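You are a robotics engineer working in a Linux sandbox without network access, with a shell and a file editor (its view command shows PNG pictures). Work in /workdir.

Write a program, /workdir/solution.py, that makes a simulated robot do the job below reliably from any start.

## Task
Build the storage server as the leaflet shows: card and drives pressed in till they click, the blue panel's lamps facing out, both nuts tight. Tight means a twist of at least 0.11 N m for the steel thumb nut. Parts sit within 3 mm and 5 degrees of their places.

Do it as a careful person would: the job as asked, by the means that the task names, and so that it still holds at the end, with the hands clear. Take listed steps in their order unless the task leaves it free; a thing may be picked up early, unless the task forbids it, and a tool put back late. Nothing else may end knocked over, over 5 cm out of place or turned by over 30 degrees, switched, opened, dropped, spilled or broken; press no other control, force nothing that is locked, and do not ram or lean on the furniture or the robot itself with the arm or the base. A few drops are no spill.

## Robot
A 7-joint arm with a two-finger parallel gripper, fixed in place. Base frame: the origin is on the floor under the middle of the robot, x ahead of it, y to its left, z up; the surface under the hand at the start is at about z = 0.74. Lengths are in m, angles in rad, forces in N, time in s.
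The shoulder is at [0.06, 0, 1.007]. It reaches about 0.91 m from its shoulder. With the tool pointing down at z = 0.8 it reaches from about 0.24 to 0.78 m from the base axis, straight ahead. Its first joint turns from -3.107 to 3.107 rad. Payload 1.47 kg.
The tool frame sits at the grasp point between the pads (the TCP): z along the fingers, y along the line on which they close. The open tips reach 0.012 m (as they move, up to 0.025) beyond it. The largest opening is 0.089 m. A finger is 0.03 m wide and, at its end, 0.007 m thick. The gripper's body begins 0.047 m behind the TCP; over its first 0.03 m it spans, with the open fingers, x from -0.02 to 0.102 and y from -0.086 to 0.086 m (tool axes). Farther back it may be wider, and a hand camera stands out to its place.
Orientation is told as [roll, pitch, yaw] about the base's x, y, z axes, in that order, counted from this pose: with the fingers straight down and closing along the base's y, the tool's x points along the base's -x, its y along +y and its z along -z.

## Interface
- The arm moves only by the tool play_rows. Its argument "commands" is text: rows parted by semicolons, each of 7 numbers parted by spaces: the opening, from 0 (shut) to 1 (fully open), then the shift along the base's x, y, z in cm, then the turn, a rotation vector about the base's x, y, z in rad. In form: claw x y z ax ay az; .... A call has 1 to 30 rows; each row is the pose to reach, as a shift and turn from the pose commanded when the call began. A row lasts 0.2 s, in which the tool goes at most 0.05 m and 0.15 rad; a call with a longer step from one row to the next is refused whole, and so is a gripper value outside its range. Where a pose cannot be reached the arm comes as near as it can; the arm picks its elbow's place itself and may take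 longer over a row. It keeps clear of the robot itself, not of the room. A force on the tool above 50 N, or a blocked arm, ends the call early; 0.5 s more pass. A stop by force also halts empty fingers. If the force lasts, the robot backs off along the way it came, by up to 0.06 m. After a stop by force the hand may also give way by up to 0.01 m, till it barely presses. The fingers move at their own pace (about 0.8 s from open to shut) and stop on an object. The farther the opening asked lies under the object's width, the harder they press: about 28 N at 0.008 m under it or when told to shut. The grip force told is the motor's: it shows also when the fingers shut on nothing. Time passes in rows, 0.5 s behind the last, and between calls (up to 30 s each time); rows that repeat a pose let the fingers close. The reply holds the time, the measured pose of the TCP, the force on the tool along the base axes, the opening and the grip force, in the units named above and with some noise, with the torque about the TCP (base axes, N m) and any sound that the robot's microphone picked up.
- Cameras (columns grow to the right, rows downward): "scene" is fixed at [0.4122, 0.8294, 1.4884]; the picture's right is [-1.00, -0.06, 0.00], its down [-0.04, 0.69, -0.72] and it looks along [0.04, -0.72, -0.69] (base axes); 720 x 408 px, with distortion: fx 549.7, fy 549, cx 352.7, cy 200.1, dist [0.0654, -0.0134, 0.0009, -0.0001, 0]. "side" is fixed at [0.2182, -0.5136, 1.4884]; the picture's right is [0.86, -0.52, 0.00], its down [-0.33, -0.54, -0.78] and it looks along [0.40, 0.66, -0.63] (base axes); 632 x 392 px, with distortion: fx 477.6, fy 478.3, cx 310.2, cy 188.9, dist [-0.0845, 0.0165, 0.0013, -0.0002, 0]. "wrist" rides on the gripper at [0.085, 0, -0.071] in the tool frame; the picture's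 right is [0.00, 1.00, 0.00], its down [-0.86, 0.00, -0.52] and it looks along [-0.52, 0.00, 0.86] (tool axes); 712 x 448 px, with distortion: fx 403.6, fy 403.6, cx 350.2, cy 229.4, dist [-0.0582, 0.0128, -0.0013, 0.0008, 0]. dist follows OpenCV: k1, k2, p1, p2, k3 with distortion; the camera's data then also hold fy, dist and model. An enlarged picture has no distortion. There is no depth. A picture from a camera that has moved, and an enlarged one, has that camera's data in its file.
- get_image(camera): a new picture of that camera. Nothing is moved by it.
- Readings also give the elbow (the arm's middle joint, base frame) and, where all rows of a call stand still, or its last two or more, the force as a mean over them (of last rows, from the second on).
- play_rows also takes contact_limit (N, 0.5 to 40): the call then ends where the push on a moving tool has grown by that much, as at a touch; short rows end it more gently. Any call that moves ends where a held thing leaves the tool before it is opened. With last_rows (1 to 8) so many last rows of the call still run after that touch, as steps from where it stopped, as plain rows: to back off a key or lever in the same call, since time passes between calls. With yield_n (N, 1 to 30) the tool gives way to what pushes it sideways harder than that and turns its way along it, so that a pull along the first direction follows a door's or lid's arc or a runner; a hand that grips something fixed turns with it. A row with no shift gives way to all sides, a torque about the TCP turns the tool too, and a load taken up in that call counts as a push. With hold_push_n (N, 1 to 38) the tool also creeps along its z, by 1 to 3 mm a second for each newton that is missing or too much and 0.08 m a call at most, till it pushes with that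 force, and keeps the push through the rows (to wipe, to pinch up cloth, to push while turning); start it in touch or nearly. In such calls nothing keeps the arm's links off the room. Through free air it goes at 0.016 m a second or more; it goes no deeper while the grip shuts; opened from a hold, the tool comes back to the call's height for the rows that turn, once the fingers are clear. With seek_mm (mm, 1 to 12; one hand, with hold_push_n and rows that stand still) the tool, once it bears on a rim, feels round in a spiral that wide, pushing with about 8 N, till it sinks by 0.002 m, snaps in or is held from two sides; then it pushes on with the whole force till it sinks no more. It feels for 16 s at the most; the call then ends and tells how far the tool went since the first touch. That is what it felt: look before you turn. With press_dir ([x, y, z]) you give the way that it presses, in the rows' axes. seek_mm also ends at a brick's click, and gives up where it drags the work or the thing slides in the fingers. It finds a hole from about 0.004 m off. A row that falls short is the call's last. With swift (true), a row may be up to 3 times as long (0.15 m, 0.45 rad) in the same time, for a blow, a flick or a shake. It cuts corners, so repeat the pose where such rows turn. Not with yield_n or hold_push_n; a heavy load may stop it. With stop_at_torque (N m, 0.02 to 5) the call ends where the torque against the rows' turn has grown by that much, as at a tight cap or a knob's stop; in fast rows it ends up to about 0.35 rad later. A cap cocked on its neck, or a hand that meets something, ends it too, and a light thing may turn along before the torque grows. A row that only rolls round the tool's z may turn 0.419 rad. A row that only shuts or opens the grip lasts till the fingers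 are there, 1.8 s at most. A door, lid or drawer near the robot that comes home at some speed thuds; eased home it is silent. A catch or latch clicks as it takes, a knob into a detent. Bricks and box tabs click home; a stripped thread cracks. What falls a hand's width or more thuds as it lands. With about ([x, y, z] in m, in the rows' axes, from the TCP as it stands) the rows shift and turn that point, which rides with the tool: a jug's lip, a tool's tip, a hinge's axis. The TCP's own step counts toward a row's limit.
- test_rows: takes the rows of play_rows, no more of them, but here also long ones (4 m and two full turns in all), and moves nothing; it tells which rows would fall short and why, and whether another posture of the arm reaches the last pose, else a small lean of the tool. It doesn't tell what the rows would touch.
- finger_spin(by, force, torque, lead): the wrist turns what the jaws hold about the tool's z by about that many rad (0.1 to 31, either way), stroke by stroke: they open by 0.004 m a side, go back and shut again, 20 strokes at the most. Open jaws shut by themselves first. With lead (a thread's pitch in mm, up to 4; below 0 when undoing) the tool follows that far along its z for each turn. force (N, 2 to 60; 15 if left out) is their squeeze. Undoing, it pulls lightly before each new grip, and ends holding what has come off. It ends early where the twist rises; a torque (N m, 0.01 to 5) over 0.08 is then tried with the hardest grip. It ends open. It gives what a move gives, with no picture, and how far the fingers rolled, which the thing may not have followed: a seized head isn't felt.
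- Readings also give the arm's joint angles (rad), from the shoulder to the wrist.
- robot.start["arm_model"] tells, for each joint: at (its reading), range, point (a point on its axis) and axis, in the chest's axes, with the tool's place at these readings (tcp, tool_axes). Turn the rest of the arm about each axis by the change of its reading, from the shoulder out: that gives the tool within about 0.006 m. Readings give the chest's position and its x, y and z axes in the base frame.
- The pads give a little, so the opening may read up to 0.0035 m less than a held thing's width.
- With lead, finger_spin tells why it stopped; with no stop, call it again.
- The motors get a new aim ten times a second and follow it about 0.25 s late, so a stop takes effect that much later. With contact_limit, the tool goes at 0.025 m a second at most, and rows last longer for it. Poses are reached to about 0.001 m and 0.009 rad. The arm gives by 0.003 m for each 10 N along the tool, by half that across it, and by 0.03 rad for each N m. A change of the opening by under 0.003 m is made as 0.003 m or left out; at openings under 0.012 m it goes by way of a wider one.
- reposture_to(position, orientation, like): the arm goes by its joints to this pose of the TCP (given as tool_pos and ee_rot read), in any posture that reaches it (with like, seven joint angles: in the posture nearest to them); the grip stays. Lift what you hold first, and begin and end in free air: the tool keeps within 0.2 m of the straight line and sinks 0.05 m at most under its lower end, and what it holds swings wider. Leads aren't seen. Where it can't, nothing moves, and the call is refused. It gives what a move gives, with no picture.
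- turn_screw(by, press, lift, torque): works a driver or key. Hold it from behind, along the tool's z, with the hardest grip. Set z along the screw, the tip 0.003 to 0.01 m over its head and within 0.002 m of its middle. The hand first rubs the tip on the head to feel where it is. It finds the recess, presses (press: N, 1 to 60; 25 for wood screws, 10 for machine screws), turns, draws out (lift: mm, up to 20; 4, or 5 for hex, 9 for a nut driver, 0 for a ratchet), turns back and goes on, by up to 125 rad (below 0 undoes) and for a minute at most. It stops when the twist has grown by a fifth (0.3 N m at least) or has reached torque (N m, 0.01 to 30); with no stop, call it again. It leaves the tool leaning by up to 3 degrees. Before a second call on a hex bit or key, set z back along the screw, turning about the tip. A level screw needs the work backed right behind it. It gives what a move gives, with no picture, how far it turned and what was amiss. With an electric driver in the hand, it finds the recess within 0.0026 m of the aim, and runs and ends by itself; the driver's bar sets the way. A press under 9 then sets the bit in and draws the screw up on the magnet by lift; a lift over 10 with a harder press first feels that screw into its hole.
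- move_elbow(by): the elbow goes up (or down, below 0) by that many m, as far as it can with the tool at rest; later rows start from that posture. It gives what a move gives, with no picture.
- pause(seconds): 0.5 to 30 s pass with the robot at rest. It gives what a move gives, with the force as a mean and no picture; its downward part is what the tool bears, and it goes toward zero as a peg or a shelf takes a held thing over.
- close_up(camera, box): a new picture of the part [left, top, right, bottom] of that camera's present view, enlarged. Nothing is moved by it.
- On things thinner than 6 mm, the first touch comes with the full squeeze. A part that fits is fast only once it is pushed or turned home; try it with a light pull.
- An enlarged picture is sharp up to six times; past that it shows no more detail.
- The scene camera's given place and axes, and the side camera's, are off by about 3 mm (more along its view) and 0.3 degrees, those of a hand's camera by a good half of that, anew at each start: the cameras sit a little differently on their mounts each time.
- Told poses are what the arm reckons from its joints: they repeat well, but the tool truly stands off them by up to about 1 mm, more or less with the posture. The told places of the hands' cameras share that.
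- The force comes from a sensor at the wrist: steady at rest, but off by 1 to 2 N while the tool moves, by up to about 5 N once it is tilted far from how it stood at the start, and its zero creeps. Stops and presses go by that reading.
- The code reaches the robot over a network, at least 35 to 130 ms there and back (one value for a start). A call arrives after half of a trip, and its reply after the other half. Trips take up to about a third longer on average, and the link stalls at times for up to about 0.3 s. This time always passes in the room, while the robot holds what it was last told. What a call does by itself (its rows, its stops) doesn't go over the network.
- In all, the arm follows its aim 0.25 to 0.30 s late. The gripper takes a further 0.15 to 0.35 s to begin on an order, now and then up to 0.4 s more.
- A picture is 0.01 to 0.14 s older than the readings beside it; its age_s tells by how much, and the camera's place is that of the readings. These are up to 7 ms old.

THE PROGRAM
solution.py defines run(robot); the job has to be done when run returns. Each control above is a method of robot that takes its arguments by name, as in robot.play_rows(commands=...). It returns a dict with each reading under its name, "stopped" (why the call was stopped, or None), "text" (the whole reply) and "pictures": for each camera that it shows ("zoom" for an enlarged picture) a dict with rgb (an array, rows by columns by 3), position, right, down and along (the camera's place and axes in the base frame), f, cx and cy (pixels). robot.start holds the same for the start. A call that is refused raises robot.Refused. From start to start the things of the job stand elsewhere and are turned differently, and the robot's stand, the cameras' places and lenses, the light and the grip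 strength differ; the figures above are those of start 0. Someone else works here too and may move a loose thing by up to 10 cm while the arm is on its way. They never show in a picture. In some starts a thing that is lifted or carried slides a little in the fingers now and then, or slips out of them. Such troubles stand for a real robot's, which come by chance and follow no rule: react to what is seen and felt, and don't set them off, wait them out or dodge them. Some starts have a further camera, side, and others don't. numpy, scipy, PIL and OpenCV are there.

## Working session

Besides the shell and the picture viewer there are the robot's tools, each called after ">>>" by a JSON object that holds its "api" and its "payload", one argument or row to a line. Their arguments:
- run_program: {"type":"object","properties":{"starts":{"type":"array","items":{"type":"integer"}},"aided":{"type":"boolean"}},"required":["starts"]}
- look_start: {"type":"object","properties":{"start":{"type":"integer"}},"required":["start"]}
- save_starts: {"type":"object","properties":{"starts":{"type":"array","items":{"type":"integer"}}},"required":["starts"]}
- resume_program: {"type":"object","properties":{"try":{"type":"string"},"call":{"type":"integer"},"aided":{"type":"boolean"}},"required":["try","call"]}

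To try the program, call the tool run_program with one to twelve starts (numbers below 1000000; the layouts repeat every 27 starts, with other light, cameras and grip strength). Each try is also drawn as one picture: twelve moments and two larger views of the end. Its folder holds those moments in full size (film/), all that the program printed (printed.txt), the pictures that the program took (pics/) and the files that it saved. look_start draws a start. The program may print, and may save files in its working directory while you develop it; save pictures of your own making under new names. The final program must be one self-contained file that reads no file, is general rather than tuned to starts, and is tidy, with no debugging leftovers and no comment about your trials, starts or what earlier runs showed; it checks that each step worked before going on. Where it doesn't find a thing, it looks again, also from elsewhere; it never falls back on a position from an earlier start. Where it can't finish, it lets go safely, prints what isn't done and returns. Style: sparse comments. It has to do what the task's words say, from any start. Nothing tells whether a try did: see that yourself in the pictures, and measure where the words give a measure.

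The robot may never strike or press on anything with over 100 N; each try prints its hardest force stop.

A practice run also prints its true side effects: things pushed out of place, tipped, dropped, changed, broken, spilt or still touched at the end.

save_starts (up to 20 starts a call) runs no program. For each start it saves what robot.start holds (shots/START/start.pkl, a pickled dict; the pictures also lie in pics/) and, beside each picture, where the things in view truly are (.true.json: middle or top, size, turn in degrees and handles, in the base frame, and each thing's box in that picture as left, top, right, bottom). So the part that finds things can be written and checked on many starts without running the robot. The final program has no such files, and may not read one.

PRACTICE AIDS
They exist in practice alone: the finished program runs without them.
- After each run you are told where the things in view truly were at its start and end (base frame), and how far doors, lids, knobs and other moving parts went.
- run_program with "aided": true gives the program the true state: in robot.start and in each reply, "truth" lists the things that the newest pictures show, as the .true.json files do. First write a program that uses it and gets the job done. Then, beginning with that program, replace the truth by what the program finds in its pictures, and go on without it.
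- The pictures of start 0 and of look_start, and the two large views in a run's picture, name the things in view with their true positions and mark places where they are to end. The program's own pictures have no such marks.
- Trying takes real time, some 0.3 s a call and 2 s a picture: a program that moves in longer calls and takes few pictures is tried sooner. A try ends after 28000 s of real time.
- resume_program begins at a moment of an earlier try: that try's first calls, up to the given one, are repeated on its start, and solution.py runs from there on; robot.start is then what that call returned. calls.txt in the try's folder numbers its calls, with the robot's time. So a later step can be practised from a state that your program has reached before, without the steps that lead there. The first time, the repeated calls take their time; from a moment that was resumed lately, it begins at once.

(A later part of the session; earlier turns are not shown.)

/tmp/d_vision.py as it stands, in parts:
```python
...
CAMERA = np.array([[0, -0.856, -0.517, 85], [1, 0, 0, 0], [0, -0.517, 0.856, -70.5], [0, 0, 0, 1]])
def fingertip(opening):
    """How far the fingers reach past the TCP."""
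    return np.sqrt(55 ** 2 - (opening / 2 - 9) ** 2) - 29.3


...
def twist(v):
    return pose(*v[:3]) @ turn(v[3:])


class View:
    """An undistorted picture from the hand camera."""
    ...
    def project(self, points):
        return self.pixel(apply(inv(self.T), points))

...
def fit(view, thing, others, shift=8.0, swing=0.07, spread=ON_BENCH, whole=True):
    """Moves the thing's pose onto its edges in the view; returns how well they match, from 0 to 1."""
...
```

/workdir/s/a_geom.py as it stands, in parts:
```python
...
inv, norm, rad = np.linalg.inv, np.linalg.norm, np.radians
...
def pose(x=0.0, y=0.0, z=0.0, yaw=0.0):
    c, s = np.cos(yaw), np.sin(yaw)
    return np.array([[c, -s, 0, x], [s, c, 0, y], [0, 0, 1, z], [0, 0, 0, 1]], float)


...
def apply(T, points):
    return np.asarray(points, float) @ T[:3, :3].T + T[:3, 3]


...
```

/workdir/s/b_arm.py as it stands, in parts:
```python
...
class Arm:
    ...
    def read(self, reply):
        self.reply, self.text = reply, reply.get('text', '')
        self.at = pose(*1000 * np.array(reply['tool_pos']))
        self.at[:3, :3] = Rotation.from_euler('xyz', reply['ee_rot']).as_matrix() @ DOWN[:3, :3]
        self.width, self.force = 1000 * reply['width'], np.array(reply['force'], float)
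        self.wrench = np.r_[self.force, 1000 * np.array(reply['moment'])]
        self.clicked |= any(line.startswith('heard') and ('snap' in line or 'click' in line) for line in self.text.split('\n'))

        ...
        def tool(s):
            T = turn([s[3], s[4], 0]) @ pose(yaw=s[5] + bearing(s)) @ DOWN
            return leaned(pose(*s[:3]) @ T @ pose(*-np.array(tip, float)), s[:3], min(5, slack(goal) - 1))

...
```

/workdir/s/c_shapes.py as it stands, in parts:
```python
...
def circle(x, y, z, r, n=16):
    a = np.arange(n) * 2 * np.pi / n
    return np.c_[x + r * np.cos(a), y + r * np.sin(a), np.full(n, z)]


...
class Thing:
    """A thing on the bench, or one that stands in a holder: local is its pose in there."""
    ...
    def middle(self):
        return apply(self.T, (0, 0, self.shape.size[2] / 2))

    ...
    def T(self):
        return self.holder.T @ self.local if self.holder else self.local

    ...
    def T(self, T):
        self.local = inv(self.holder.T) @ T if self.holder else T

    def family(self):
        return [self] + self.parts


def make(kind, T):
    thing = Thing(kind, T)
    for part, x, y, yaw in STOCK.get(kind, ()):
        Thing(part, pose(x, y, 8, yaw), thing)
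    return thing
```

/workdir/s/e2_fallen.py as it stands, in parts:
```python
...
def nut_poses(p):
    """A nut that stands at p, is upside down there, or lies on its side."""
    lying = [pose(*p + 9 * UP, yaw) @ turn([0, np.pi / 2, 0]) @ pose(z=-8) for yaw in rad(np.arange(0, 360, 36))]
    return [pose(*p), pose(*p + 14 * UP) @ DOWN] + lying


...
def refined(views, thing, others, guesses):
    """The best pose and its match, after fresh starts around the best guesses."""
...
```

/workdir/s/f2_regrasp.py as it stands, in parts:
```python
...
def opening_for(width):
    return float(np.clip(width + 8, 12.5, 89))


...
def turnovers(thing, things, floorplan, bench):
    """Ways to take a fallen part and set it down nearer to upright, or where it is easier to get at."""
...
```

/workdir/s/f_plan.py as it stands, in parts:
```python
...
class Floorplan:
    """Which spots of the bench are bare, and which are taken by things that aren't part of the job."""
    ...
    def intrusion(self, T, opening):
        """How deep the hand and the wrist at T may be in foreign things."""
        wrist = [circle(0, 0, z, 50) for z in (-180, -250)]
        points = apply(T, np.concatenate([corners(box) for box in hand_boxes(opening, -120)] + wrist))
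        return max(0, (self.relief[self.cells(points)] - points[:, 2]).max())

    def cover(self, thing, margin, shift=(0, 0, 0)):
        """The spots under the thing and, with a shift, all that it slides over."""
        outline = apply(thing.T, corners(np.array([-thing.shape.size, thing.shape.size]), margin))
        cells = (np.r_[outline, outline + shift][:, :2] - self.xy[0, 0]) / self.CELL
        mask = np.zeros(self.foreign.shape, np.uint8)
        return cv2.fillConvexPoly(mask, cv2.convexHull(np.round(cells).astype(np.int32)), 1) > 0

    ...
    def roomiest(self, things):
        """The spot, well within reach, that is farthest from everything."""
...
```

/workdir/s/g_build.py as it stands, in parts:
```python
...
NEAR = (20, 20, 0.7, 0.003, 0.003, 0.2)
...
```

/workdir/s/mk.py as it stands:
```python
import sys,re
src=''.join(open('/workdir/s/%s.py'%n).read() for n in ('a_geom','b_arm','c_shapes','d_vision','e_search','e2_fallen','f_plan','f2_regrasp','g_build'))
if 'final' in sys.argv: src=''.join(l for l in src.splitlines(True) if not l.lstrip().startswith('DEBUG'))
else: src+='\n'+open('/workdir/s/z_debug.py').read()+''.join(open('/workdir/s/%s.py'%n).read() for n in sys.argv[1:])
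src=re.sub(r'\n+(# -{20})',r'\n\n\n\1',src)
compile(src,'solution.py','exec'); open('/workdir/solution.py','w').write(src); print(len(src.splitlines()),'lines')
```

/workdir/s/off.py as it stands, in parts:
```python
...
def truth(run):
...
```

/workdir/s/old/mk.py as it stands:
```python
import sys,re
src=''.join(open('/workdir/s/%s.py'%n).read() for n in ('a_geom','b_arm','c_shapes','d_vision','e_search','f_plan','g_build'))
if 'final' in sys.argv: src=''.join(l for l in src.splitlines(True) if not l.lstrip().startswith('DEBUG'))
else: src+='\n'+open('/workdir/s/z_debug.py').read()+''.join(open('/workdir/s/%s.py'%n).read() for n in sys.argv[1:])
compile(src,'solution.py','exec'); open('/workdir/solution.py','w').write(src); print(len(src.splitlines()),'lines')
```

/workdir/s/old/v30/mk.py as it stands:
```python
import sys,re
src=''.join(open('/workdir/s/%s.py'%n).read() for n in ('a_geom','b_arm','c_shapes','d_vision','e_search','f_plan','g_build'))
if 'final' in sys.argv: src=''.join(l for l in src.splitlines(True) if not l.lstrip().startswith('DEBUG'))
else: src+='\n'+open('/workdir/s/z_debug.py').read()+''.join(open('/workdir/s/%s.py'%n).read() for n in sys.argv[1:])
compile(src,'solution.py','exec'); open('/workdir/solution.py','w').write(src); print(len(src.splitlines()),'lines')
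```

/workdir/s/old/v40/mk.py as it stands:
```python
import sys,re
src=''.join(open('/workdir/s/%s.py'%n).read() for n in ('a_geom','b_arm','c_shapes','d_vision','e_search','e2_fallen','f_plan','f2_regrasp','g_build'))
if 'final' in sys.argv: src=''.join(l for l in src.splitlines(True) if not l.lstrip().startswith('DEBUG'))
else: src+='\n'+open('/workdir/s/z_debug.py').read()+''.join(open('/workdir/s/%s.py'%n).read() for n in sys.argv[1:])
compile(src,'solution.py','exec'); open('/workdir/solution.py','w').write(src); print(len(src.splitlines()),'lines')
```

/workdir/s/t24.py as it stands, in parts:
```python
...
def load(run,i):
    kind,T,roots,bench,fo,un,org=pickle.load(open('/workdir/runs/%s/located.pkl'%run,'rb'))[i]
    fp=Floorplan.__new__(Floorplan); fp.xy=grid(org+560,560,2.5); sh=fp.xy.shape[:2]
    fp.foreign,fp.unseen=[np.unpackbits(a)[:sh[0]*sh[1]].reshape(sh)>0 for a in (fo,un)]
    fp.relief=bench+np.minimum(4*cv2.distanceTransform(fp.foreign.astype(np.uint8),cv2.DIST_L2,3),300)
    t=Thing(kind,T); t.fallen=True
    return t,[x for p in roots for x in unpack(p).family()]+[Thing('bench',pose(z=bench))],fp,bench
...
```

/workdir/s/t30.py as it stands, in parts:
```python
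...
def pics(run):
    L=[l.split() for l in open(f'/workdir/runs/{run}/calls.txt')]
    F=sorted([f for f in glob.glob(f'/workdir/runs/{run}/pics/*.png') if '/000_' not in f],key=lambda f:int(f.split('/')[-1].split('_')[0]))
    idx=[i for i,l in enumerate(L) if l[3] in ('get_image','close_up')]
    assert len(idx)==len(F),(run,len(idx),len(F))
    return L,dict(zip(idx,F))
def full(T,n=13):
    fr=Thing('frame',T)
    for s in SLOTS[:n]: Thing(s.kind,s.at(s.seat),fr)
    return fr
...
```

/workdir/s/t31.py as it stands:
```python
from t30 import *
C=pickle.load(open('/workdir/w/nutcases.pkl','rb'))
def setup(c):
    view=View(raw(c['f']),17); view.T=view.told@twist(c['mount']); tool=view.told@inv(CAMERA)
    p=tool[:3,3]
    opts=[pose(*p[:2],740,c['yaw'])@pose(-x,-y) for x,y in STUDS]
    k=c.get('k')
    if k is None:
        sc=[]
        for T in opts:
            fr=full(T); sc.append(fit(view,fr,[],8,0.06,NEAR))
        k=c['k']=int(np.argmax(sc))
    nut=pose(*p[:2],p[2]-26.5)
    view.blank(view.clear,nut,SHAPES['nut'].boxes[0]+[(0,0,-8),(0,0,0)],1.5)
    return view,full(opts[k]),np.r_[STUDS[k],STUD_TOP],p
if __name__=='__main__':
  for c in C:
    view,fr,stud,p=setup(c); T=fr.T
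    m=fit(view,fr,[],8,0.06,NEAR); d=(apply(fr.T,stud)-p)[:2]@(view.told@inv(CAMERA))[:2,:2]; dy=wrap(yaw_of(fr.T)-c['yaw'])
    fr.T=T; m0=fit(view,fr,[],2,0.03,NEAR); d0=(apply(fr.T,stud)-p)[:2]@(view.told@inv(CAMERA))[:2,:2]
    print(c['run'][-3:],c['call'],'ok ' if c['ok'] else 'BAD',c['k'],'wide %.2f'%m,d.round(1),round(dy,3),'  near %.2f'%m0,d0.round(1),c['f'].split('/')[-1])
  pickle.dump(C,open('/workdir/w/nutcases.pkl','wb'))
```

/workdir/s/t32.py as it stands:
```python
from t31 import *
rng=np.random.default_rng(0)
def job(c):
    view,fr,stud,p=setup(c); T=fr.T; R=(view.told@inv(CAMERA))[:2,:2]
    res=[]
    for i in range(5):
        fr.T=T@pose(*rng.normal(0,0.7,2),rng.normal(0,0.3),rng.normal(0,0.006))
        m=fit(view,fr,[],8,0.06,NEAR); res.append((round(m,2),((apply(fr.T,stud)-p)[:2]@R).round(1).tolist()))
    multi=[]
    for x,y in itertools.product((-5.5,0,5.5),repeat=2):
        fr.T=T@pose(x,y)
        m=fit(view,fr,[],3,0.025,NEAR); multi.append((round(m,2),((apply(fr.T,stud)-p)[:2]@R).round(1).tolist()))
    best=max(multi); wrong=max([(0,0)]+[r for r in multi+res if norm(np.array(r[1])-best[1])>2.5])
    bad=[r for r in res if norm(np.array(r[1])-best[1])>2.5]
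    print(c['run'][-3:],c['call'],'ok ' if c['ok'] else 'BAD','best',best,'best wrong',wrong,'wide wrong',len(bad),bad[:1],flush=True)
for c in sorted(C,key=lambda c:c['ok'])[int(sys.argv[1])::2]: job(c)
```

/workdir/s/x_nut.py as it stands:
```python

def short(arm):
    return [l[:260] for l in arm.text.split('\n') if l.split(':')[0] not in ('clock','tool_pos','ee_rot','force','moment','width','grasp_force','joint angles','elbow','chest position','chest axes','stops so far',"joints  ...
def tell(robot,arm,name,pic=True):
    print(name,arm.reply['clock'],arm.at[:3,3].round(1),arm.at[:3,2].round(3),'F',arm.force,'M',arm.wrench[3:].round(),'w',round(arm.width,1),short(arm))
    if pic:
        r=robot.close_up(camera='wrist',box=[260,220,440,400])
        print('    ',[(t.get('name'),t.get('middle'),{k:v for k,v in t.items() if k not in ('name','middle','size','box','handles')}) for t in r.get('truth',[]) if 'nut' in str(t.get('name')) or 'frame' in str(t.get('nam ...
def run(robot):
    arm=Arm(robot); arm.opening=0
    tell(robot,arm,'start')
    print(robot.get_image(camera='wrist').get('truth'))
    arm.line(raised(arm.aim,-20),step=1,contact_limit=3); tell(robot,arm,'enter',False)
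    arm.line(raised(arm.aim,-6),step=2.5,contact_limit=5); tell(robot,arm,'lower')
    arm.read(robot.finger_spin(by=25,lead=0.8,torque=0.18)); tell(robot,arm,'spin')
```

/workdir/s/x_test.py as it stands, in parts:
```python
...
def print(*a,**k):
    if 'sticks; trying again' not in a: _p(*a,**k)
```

View /workdir/w/m291c.png

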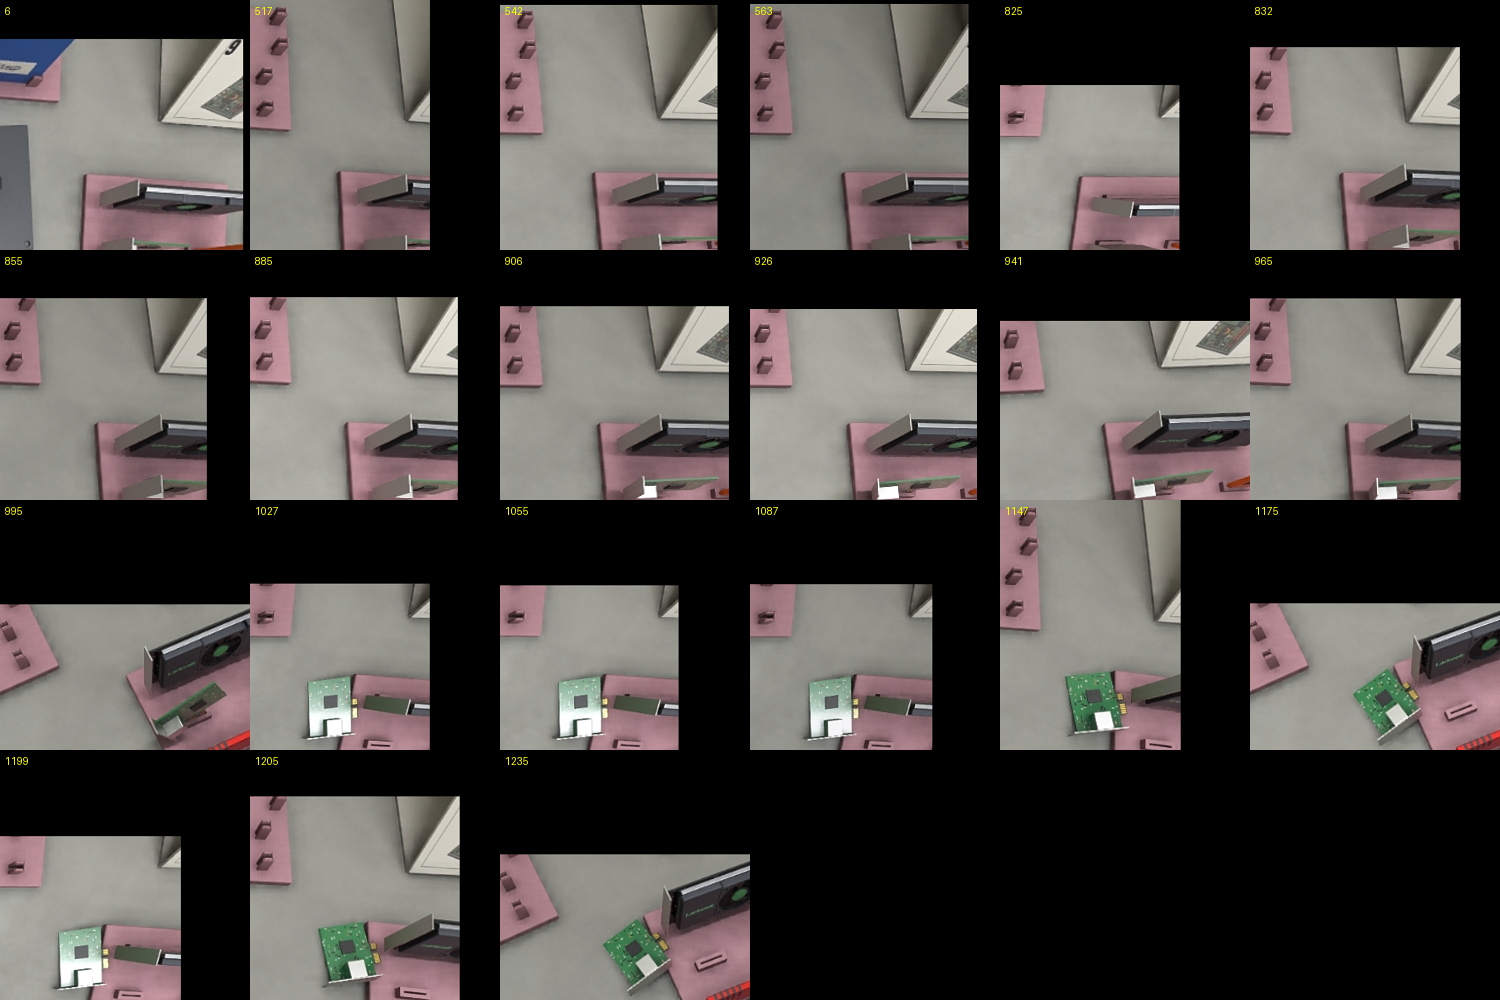

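```bash
cd /workdir/s; cat f2_regrasp.py
```

```text
# ---------------------------------------------------------------- planning how to right a fallen part

class Plan(NamedTuple):
    """A grip of that width on a fallen part, and the pose in which to set it down; with none, it is fit to go in."""
    cost: float
    grip: np.ndarray
    width: float
    goal: np.ndarray = None


PAD = np.dstack([grid((0, -15), 14.5, 1.0), np.zeros((30, 30))]).reshape(-1, 3)[:, [0, 2, 1]]
STEEPEST = -np.cos(rad(65))


def opening_for(width):
    return float(np.clip(width + 8, 12.5, 89))


def is_thin(kind):
    return SHAPES[kind].size[1] < 2


def handles(thing):
    """Blocks by which to hold the thing: each as the pose of its middle, with y between the fingers, and its half sizes."""
    if thing.kind == 'nut':
        level = np.arctan2(thing.T[2, 1], thing.T[2, 0])
        # gripped askew, a lying nut turns square to the fingers
        return ([(pose(z=9, yaw=level + yaw), np.array([3, 9, 5])) for yaw in rad(np.arange(0, 180, 22.5))]
                + [(pose(z=7, yaw=level) @ turn([rad(a), 0, 0]), np.array([4.4, 7, 4.4] if a == 90 else [2.6, 10, 2.6]))
                   for a in ((30, 60, 90, 120, 150) if abs(thing.T[2, 2]) < 0.9 else ())])
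    boxes = [bulk('comb')] if thing.kind == 'comb' else thing.shape.boxes
    found = [(pose(*box.mean(0)) @ Q, np.abs(np.ptp(box, axis=0) @ Q[:3, :3]) / 2)
             for box in boxes for Q in (pose(), pose(yaw=np.pi / 2), turn([np.pi / 2, 0, 0]))]
    return [(H, half) for H, half in found if half[1] < 42.5]


def rests(thing, handle):
    """The ways in which the thing can stand on the origin with the fingers level, and how far each is from upright."""
    for up in (handle[:3, 0], handle[:3, 2], -handle[:3, 0], -handle[:3, 2]):
        if abs(up[1]) > 0.9 if is_thin(thing.kind) else up[2] > 0.9 or thing.kind != 'lid':
            T = pose()
            T[:3, :3] = np.cross(handle[:3, 1], up), handle[:3, 1], up
            points = apply(T, thing.shape.points)
            yield 1 - up[2] + 0.5 * abs(up[1]) * (thing.kind != 'nut'), pose(*-points.mean(0)[:2], -points[:, 2].min()) @ T


def holds(thing, things):
    """Grips on the thing as it lies that let it be set down again, with what speaks against them, the best first."""
    found, ground = [], [Thing('bench', pose())]
    for handle, half in handles(thing):
        width, ways = 2 * half[1], list(rests(thing, handle))
        hand = np.r_[hand_boxes(opening_for(width) + 2), hand_boxes(width + 1.4)]
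        offsets = [x for x in (0, -4, 4, -8, 8, -12, 12, -24, 24, -36, 36) if abs(x) < half[[0, 2]].max() + 10]
        for angle, spin in itertools.product(rad(np.arange(0, 360, 10)), (0, np.pi)):
            tips = turn([0, angle, 0]) @ pose(yaw=spin) @ DOWN
            T, best = thing.T @ handle @ tips, {}
            if T[2, 2] > STEEPEST or abs(T[2, 1]) > 0.7:
                continue
            for x in offsets:
                grip = handle @ tips @ pose(x, 0, -fingertip(width))
                deepest = min(14, leeway(thing.T @ grip, hand, things + [thing]))
                for k, (rank, rest) in enumerate(ways):
                    down = (rest @ grip)[2, 2]
                    if down > STEEPEST:
                        continue
                    clear = leeway(rest @ grip, hand, ground)
                    # a small thing may have to be let go a little above the bench
                    for depth in {min(deepest, clear - fall / down) for fall in (0, 3, 6, 9)}:
                        pad = apply(tips, PAD + (x, 0, depth))
                        pad = pad[(np.abs(pad) < half).all(1)]
                        if len(pad) > 15:
                            fall = max(0, (clear - depth) * down)
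                            lever = norm(apply(thing.T @ handle, pad.mean(0)) - thing.middle)
                            cost = 40 * rank + 1.5 * fall + 150 / len(pad) ** 0.5 + 0.3 * lever + 6 * (2 + T[2, 2] + down)
                            if k not in best or cost < best[k].cost:
                                best[k] = Plan(cost, backed(grip, -depth), width, raised(rest, fall))
            found += best.values()
    return sorted(found, key=lambda plan: plan.cost)


def shelves(thing, rest, racks):
    """Poses for a thin part that lies across two racked ones, with its top end standing out over theirs."""
    flat = pose()
    flat[:3, :3] = UP, np.cross(rest[2, :3], UP), rest[2, :3]
    overhang = GRIPS[thing.kind][1] + 2 - thing.shape.size[2]
    for rack in racks:
        for a, b in zip(rack.parts, rack.parts[1:]):
            if np.allclose(a.shape.size, b.shape.size):
                length, _, top = a.shape.size
                for yaw in (0, np.pi):
                    yield (blend(a.T, b.T, 0.5) @ pose(yaw=yaw) @ pose(length + overhang, 0, top + SHAPES[thing.kind].size[1])
                           @ flat @ pose(-5 * (thing.kind == 'card')))


def difficulty(T, width, things, floorplan):
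    """The awkwardness of a pose in which the fingertips may all but touch what a part lies on."""
    opening = opening_for(width)
    if T[2, 2] > 0.25 or clearance(T, hand_boxes(opening), things) < 0.3:
        return np.inf
    folded = max(0, 260 - norm(backed(T, 300)[:3, 3] - SHOULDER))
    awkward = max(awkwardness(T, opening, []), awkwardness(backed(T, 10), opening, things))
    return awkward + floorplan.intrusion(T, opening) + folded


def proper_grips(kind, T, things, floorplan):
    """The grips with which the part is put in, while it lies at T."""
    width, usual = GRIPS[kind]
    return [Plan(difficulty(T @ grip, width, things, floorplan) + usual - depth, grip, width)
            for depth in (usual, 20, 12, 8) if depth <= usual for grip in upright(kind, depth)]


def stands_free(thing, things, bench):
    """Whether the thing stands upright on the bare bench."""
    base = apply(thing.T, corners(np.array([-thing.shape.size, thing.shape.size]) * (1, 1, 0)))
    level = thing.T[2, 2] > 0.98 and np.abs(base[:, 2] - bench).max() < 2.5
    return level and clearance(raised(thing.T, -3), thing.shape.boxes, things) > -0.5


def turnovers(thing, things, floorplan, bench):
    """Ways to take a fallen part and set it down nearer to upright, or where it is easier to get at."""
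    spot = floorplan.roomiest([t for t in things if not t.holder and t.kind != 'bench'])
    racks, best = [t for t in things if 'rack' in t.kind], np.inf
    for plan in holds(thing, things):
        cost = plan.cost + difficulty(thing.T @ plan.grip, plan.width, things, floorplan)
        if cost > best + 45:
            continue
        if is_thin(thing.kind):
            goals = [(min(p.cost for p in proper_grips(thing.kind, T, things, floorplan)), T)
                     for T in shelves(thing, plan.goal, racks)]
        else:
            goals = [(0, pose(*spot, bench, yaw) @ plan.goal) for yaw in rad(np.arange(0, 360, 30))]
        for later, T in goals:
            total = cost + later + difficulty(T @ plan.grip, plan.width, things, floorplan)
            best = min(best, total)
            yield plan._replace(cost=total, goal=T)
```

```bash
cd /workdir/runs/057_start291; sed -n 936,962p calls.txt | awk '{printf "%s %s %s | ", $1,$2,$4} END {print ""}'; python3 - <<'E'
from PIL import Image, ImageDraw
import glob,json,numpy as np
F=sorted([f for f in glob.glob('pics/*_zoom.png')],key=lambda f:int(f.split('/')[-1].split('_')[0]))
G=[F[i:i+3] for i in range(0,len(F),3)]
W=Image.new('RGB',(1500,1000))
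for i,g in enumerate(G):
    A=np.zeros((3,3)); b=np.zeros(3)
    for f in g:
        d=json.load(open(f[:-4]+'.json')); im=Image.open(f); w,h=im.size
        v=np.array(d['along'])+np.array(d['right'])*(w/2-d['cx'])/d['f']+np.array(d['down'])*(h/2-d['cy'])/d['f']; v/=np.linalg.norm(v)
        M=np.eye(3)-np.outer(v,v); A+=M; b+=M@d['position']
    p=np.linalg.solve(A,b)*1000
    im=Image.open(g[0]).convert('RGB'); w,h=im.size; im=im.crop((w/2-h/3,h/6,w/2+h/3,5*h/6)).resize((187,187)); ImageDraw.Draw(im).text((5,5),g[0][5:9]+' %d %d'%tuple(p[:2]),fill=(255,0,0)); W.paste(im,((i%8)*187,(i//8)*187))
W.paste(Image.open('pics/989_wrist.png').convert('RGB'),(0,562)); W.paste(Image.open('pics/1025_wrist.png').convert('RGB'),(720,562))
W.save('/workdir/w/m291d.png')
E
cat ../../w/t32a.txt ../../w/t32b.txt
```

```text
936 2447.1 close_up | 937 2449.8 play_rows | 938 2449.9 close_up | 939 2483.1 play_rows | 940 2489.0 play_rows | 941 2491.6 play_rows | 942 2492.7 play_rows | 943 2494.3 play_rows | 944 2496.5 play_rows | 945 2503.2 play_rows | 946 2504.6 play_rows | 947 2513.6 play_rows | 948 2514.7 play_rows | 949 2515.9 play_rows | 950 2517.1 play_rows | 951 2518.3 play_rows | 952 2519.4 play_rows | 953 2520.7 play_rows | 954 2521.9 play_rows | 955 2523.1 play_rows | 956 2525.2 play_rows | 957 2526.2 play_rows | 958 2532.9 play_rows | 959 2533.1 get_image | 960 2534.9 play_rows | 961 2535.0 get_image | 962 2537.5 play_rows | 
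274 469 BAD best (0.4, [1.1, -0.8]) best wrong (0.3, [-4.5, -2.9]) wide wrong 0 []
289 429 BAD best (0.34, [-1.4, -0.7]) best wrong (0.23, [-4.1, -7.4]) wide wrong 0 []
279 458 BAD best (0.36, [0.5, -0.9]) best wrong (0.23, [-0.1, 5.7]) wide wrong 0 []
291 451 BAD best (0.53, [0.7, 0.0]) best wrong (0.42, [3.8, 0.5]) wide wrong 0 []
```

View /workdir/w/m291d.png

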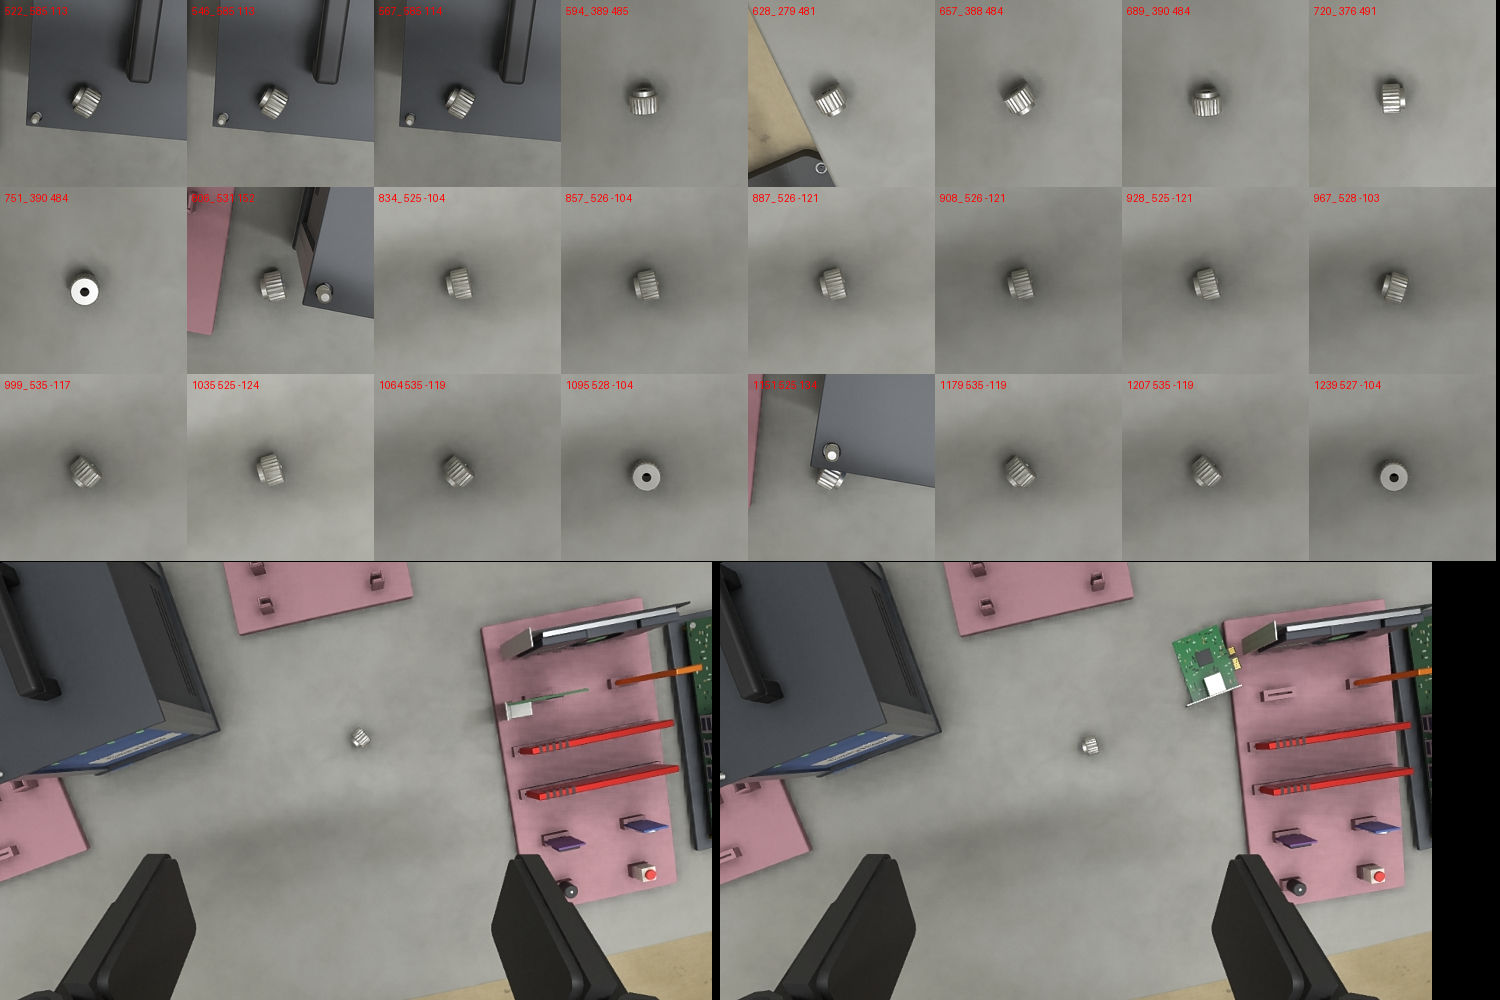

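```bash
cd /workdir/s; cat ../w/t32a.txt ../w/t32b.txt; pkill -f t32.py; cat > t33.py <<'E'
from t31 import *
import time
rng=np.random.default_rng(1)
for c in [c for c in C if not c['ok'] and c['call'] in map(int,sys.argv[1:])]:
    view,fr,stud,p=setup(c); T=fr.T; R=(view.told@inv(CAMERA))[:2,:2]; res=[]; t=time.time()
    for i in range(24):
        d=np.r_[rng.normal(0,0.6,2),rng.normal(0,0.8),rng.normal(0,0.008)]
        fr.T=T@pose(*stud[:2])@pose(*d)@pose(*-stud[:2])
        m=fit(view,fr,[],8,0.06,NEAR); res.append((round(m,2),((apply(fr.T,stud)-p)[:2]@R).round(1).tolist(),d.round(3).tolist()))
    best=max(res); bad=[r for r in res if norm(np.array(r[1])-best[1])>1.5]
    print(c['run'][-3:],c['call'],'best',best[:2],len(bad),bad[:6],time.time()-t,flush=True)
E
export OMP_NUM_THREADS=1 OPENBLAS_NUM_THREADS=1; python3 t33.py 451 469 & python3 t33.py 458 429; wait
```

```text
274 469 BAD best (0.4, [1.1, -0.8]) best wrong (0.3, [-4.5, -2.9]) wide wrong 0 []
289 429 BAD best (0.34, [-1.4, -0.7]) best wrong (0.23, [-4.1, -7.4]) wide wrong 0 []
291 724 BAD best (0.44, [-2.4, -0.6]) best wrong (0.51, [-6.8, -1.2]) wide wrong 4 [(0.51, [-6.8, -1.2])]
270 431 ok  best (0.42, [1.2, 0.6]) best wrong (0.3, [1.7, -2.1]) wide wrong 0 []
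271 449 ok  best (0.37, [1.1, 0.2]) best wrong (0.3, [5.6, 2.8]) wide wrong 0 []
272 408 ok  best (0.39, [0.5, 0.5]) best wrong (0.3, [5.2, 4.1]) wide wrong 0 []
273 515 ok  best (0.43, [-0.8, 0.5]) best wrong (0.3, [0.9, -5.6]) wide wrong 0 []
274 447 ok  best (0.48, [1.4, -0.2]) best wrong (0.33, [1.7, -3.2]) wide wrong 0 []
275 396 ok  best (0.43, [1.4, 1.2]) best wrong (0.4, [6.2, 3.4]) wide wrong 0 []
276 396 ok  best (0.48, [1.0, -0.4]) best wrong (0.36, [-3.0, 0.2]) wide wrong 0 []
277 446 ok  best (0.47, [-0.7, 0.3]) best wrong (0.3, [-0.3, 5.9]) wide wrong 0 []
278 429 ok  best (0.41, [0.9, 0.1]) best wrong (0.37, [5.3, 2.1]) wide wrong 0 []
279 436 ok  best (0.39, [1.7, 0.1]) best wrong (0.35, [5.2, 2.2]) wide wrong 0 []
279 458 BAD best (0.36, [0.5, -0.9]) best wrong (0.23, [-0.1, 5.7]) wide wrong 0 []
291 451 BAD best (0.53, [0.7, 0.0]) best wrong (0.42, [3.8, 0.5]) wide wrong 0 []
291 1043 BAD best (0.5, [-7.0, -0.5]) best wrong (0.43, [-2.8, -0.0]) wide wrong 1 [(0.4, [-1.0, 0.3])]
270 456 ok  best (0.33, [-0.4, 0.6]) best wrong (0.27, [1.4, -5.6]) wide wrong 0 []
271 487 ok  best (0.28, [0.1, -1.7]) best wrong (0.21, [-5.0, -4.3]) wide wrong 0 []
272 431 ok  best (0.32, [-2.1, -0.0]) best wrong (0.21, [-1.0, -2.9]) wide wrong 0 []
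273 564 ok  best (0.47, [1.2, 0.8]) best wrong (0.34, [1.0, 4.4]) wide wrong 0 []
274 573 ok  best (0.4, [1.0, -0.4]) best wrong (0.3, [-4.6, -2.4]) wide wrong 0 []
275 418 ok  best (0.34, [-0.1, -0.4]) best wrong (0.23, [1.0, 8.7]) wide wrong 0 []
276 422 ok  best (0.36, [-0.1, -0.5]) best wrong (0.28, [-1.3, -3.5]) wide wrong 0 []
277 484 ok  best (0.35, [-2.3, -0.1]) best wrong (0.28, [-0.7, 4.0]) wide wrong 0 []
278 454 ok  best (0.4, [0.0, -2.1]) best wrong (0.27, [-0.4, 4.5]) wide wrong 0 []
274 469 best (0.4, [1.2, -0.8]) 0 [] 10.934671640396118
279 458 best (0.36, [0.5, -0.9]) 0 [] 11.496409893035889
291 451 best (0.54, [-0.5, -0.1]) 3 [(0.4, [6.7, 0.9], [-0.192, -0.57, 0.005, -0.009]), (0.41, [-3.1, -0.5], [0.169, -0.696, 0.667, -0.005]), (0.5, [1.1, 0.1], [0.42, 0.398, 1.578, 0.002])] 7.801986932754517
289 429 best (0.35, [-1.4, -0.7]) 0 [] 12.53122329711914
```

```bash
cd /workdir/s; cat > t34.py <<'E'
from t31 import *
sel=[('274',469),('274',573),('274',447),('279',458),('279',566),('279',436),('289',429),('289',577),('289',407),('291',451),('280',446),('292',555)]
ims=[]
for r,call in sel:
    c=next(c for c in C if c['run'].endswith(r) and c['call']==call)
    view,fr,stud,p=setup(c); tool=view.told@inv(CAMERA)
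    S=5; x0,y0=300,240
    im=cv2.resize((255*(view.rgb[y0:y0+120,x0:x0+90,::-1]/255.)**0.7).astype(np.uint8),None,fx=S,fy=S,interpolation=cv2.INTER_CUBIC)
    def dots(P,col):
        for u,v in (view.project(P)-(x0,y0)+.5)*S-.5: cv2.circle(im,(int(u*8),int(v*8)),8,col,-1,cv2.LINE_AA,3)
    top=tool[2,3]-fingertip(18)+12
    dots(circle(*p[:2],top,2.8,16),(0,0,255)); dots(circle(*p[:2],top,8.3,30),(0,0,255))
    dots(circle(*p[:2],875,1.5,10),(0,255,0)); dots(circle(*p[:2],867.3,2.3,12),(0,255,0))
    cv2.putText(im,'%s %d %s z%.1f'%(r,call,'ok' if c['ok'] else 'BAD',p[2]),(5,20),0,0.6,(0,255,255),2); ims.append(cv2.resize(im,None,fx=0.66,fy=0.66,interpolation=cv2.INTER_AREA))
cv2.imwrite('/workdir/w/m34.png',np.vstack([np.hstack(ims[i:i+6]) for i in (0,6)]))
E
python3 t34.py
```

```text
(no output)
```

View /workdir/w/m34.png

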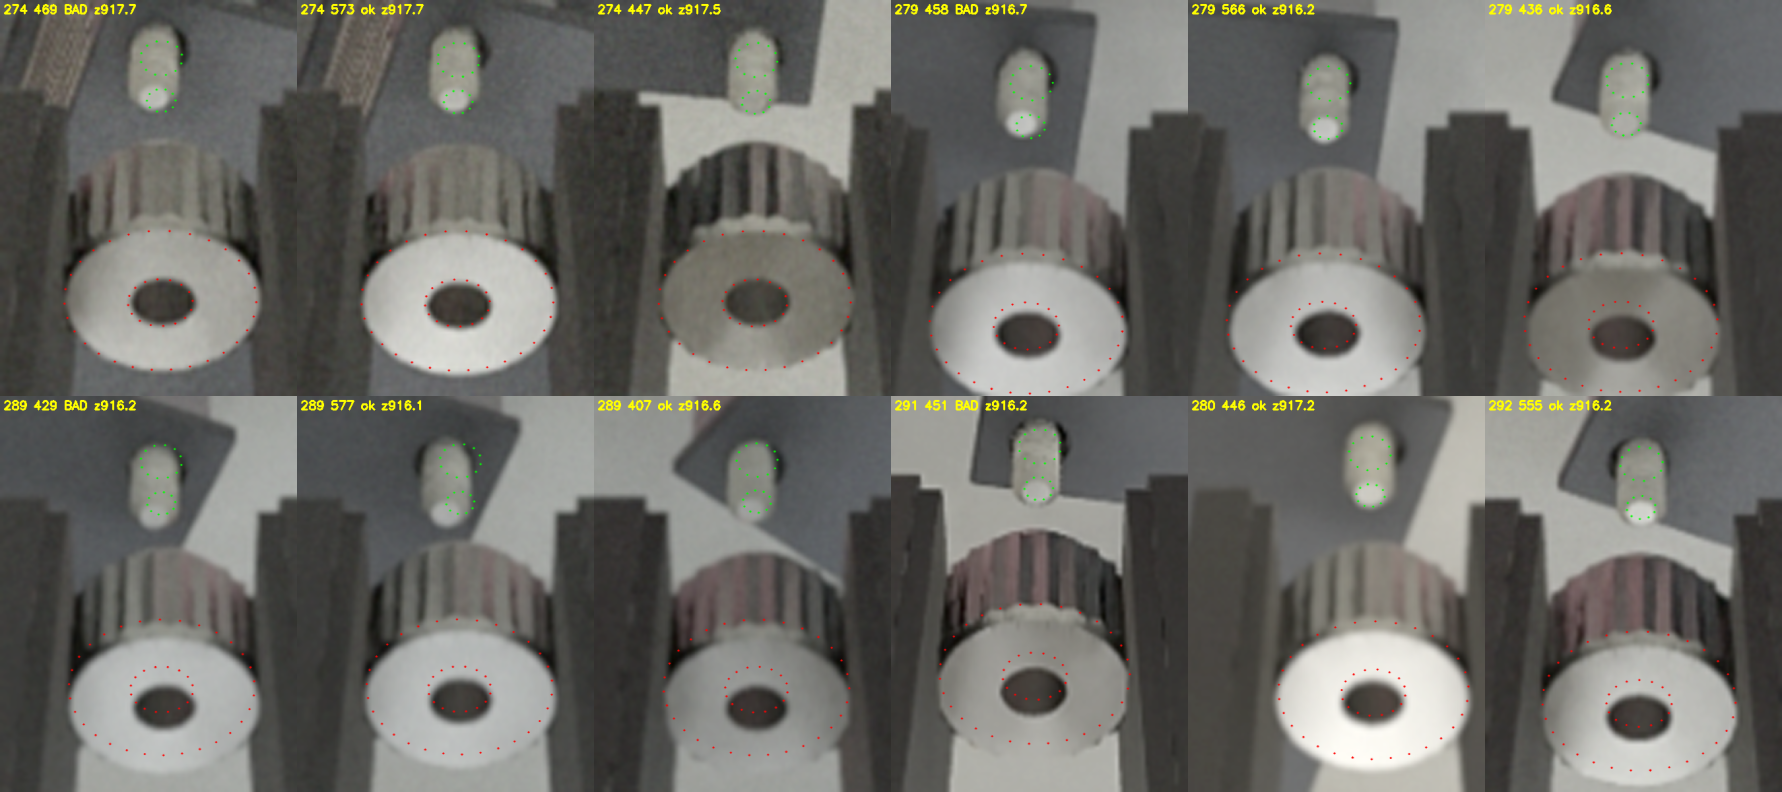

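```bash
cd /workdir/s; cat > t35.py <<'E'
from t31 import *
run='057_start291'; L,P=pics(run); tr=truth(run); mt=next(c for c in C if c['run']==run)['mount']
def V(f,mt=mt):
    v=View(raw(f),89); v.T=v.told@twist(mt); return v
first=[i for i in sorted(P) if i<14]; print([(i,P[i][-14:]) for i in first])
views=[V(P[i],np.zeros(6)) for i in first]
mk=lambda k,cy:make(k,pose(*cy[0],740,cy[1]))
roots=[mk('drive rack',tr['A']),mk('panel rack',tr['B']),mk('lid',tr['lid']),mk('frame',tr['frame']),mk('comb',tr['comb'])]+[mk('nut',(p,0)) for p in tr['nuts']]
things=[t for r in roots for t in r.family()]
fp=Floorplan(views,things,roots[3].T[:3,3]*(0.85,0.85,1),740)
D=f'/workdir/runs/{run}/pics/'
fr=full(pose(642,95,740,rad(-84))); A,B=Thing('drive rack',roots[0].T),Thing('panel rack',roots[1].T)
for t,f in ((A,'796'),(B,'991')):
    T=t.T; best=None
    for dx in range(0,-70,-15):
        t.T=pose(dx)@T; m=fit(V(D+f+'_wrist.png'),t,fr.family(),12,0.06)
        if best is None or m>best[0]: best=(m,t.T)
    t.T=best[1]; print(t.kind,best[0],(t.T-T)[:2,3])
nut2=Thing('nut',pose(523,105,740))
things=fr.family()+[A,B,nut2]
pickle.dump((fp.__dict__,[t.T for t in (fr,A,B,nut2)]),open('/workdir/w/fp291.pkl','wb'))
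print('roomiest',fp.roomiest([fr,A,B,nut2]))
img=np.dstack([fp.foreign*255,fp.unseen*120,np.clip(fp.relief-740,0,255)]).astype(np.uint8)
for t in (fr,A,B): img[fp.cover(t,0)]=(200,200,200)
cv2.imwrite('/workdir/w/fp291.png',cv2.resize(img[::-1],None,fx=2,fy=2,interpolation=cv2.INTER_NEAREST))
nut=Thing('nut',pose()); nut.fallen=True
for zs,p in (((999,1001,1003),(535,-117)),((834,836,838),(525,-104)),((887,889,891),(526,-121)),((967,969,971),(528,-103)),((1064,1066,1068),(535,-119)),((594,596,598),(389,485)),((657,659,661),(388,484)),((689,691,693),(390,484)),((720,722,724),(376,491))):
    m,nut.T=refined([V(D+'%d_zoom.png'%z) for z in zs],nut,things,nut_poses(np.r_[p,740.]))
    print(zs,round(m,2),nut.T[:3,2].round(2),nut.middle.round(1))
    th=things+[Thing('bench',pose(z=740))]
    for pl in sorted(turnovers(nut,th,fp,740),key=lambda p:p.cost)[:3]:
        a,b=nut.T@pl.grip,pl.goal@pl.grip; o=opening_for(pl.width)
        print('   cost',round(pl.cost),'w',pl.width,'take',a[:3,2].round(2),'intr',round(fp.intrusion(a,o)),'put',b[:3,2].round(2),'intr',round(fp.intrusion(b,o)),'goal up',pl.goal[2,2].round(2),pl.goal[:3,3].round(1),'nut in tool',apply(inv(pl.grip),(0,0,9)).round(1)-(0,0,round(fingertip(18),1)),flush=True)
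E
export OMP_NUM_THREADS=1 OPENBLAS_NUM_THREADS=1; (python3 t35.py > ../w/t35.txt 2>&1 &); sed -n 455,464p ../runs/056_start279/calls.txt; python3 - <<'E'
s=open('x_nut.py').read()
s=s.replace("    print(robot.get_image(camera='wrist').get('truth'))\n","")
open('x_nut.py','w').write(s)
E
python3 mk.py x_nut
```

```text
455 1121.0 s play_rows
456 1124.4 s play_rows
457 1126.4 s play_rows
458 1126.5 s get_image
459 1128.1 s play_rows
460 1132.8 s play_rows
461 1134.1 s play_rows
462 1154.8 s finger_spin
463 1156.9 s finger_spin
464 1158.5 s play_rows
2158 lines
```

>>> {"api": "resume_program", "payload": {
  "try": "056_start279",
  "call": 459,
  "aided": true
}}

```text
start 279: the program ran to its end; ended at 1198 s after 6 calls; force stops 0; side effects: none; picture: runs/059_start279/film.png
truly, at the start (base frame, m): server frame middle [0.669, 0.049, 0.807], turned -98.0 degrees; server fan middle [0.686, 0.315, 0.788], turned -94.0 degrees; dust screen middle [0.68, 0.221, 0.796], turned -94.0 degrees; drive comb middle [0.43, 0.1, 0.748], turned -85.0 degrees; front panel middle [0.662, -0.165, 0.803], turned -90.0 degrees; vented panel middle [0.699, -0.165, 0.803], turned -90.0 degrees; side panel middle [0.736, -0.165, 0.803], turned -90.0 degrees; side panel middle [0.773, -0.165, 0.803], turned -90.0 degrees; server lid middle [0.458, -0.142, 0.754], turned 85.0 degrees; hard drive middle [0.588, 0.34, 0.798], turned -94.0 degrees; hard drive middle [0.585, 0.296, 0.798], turned -94.0 degrees; hard drive middle [0.582, 0.252, 0.798], turned -94.0 degrees; hard drive middle [0.579, 0.209, 0.798], turned -94.0 degrees; controller card middle [0.49, 0.281, 0.777], turned -94.0 degrees; steel thumb nut middle [0.583, -0.135, 0.747], turned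 43.0 degrees; steel thumb nut middle [0.409, 0.265, 0.747], turned 148.0 degrees
truly, at the end (base frame, m): server frame middle [0.648, 0.053, 0.807], turned -98.0 degrees; server fan middle [0.695, 0.046, 0.792], turned -98.0 degrees; dust screen middle [0.714, 0.044, 0.8], turned -98.0 degrees; drive comb middle [0.643, 0.055, 0.854], turned 82.0 degrees; front panel middle [0.571, 0.064, 0.807], turned -98.0 degrees; vented panel middle [0.725, 0.042, 0.807], turned -98.0 degrees; side panel middle [0.64, -0.007, 0.807], turned 172.0 degrees; side panel middle [0.657, 0.112, 0.807], turned 172.0 degrees; server lid middle [0.649, 0.053, 0.878], turned 82.0 degrees; hard drive middle [0.637, 0.018, 0.806], turned -98.0 degrees; hard drive middle [0.64, 0.042, 0.806], turned -98.0 degrees; hard drive middle [0.644, 0.066, 0.806], turned -98.0 degrees; hard drive middle [0.647, 0.09, 0.806], turned -98.0 degrees; controller card middle [0.586, 0.062, 0.784], turned -98.0 degrees; steel thumb nut middle [0.717, -0.017, 0.876], turned 52.0 degrees; steel thumb nut middle [0.579, 0.124, 0.874], turned -171.0 degrees
start 1128.1 [716.  -18.5 916.8] [ 0.007 -0.002 -1.   ] F [ 0.2  1.1 -0.3] M [-180.   40.   30.] w 18.1 []
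     [('server frame', None, {'centre': [0.648, 0.053, 0.807], 'yaw': -98.0, 'tilt': 0, 'foot_top_z': [0.74, 0.875]}), ('steel thumb nut', None, {'centre': [0.717, -0.018, 0.897], 'yaw': 42.0, 'tilt': 1, 'foot_top_z': [0.89, 0.904]}), ('steel thumb nut', None, {'centre': [0.579, 0.124, 0.874], 'yaw': -171.0, 'tilt': 0, 'foot_top_z': [0.867, 0.881]})]
enter 1132.7 [717.7 -18.8 903.5] [ 0.004 -0.    -1.   ] F [-0.2  0.3  0.5] M [-80. -20.  20.] w 18.1 ["stopped in row 20: the force on the tool changed by as much as was asked; the commanded pose now lies on the row's line, as far along as the tool got"]
lower 1134.3 [715.9 -17.3 896.9] [-0.002  0.002 -1.   ] F [0.8 1.2 0.3] M [-130.   40.   30.] w 18.1 ["stopped in row 3: the force on the tool changed by as much as was asked; the commanded pose now lies on the row's line, as far along as the tool got"]
     [('server frame', None, {'centre': [0.648, 0.053, 0.807], 'yaw': -98.0, 'tilt': 0, 'foot_top_z': [0.74, 0.875]}), ('steel thumb nut', None, {'centre': [0.717, -0.017, 0.879], 'yaw': 42.0, 'tilt': 0, 'foot_top_z': [0.872, 0.886]}), ('steel thumb nut', None, {'centre': [0.579, 0.124, 0.874], 'yaw': -171.0, 'tilt': 0, 'foot_top_z': [0.867, 0.881]})]
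spin 1197.5 [716.5 -17.4 893.5] [ 0.002  0.003 -1.   ] F [ 0.6  0.6 -0.5] M [-110.  100.   30.] w 27.5 ['mean force: [0.65, 0.59, -0.62]', 'fingers rolled: 18.675', 'strokes: 7']
     [('server frame', None, {'centre': [0.648, 0.053, 0.807], 'yaw': -98.0, 'tilt': 0, 'foot_top_z': [0.74, 0.875]}), ('steel thumb nut', None, {'centre': [0.717, -0.017, 0.876], 'yaw': 52.0, 'tilt': 0, 'foot_top_z': [0.869, 0.883]}), ('steel thumb nut', None, {'centre': [0.579, 0.124, 0.874], 'yaw': -171.0, 'tilt': 0, 'foot_top_z': [0.867, 0.881]})]
```

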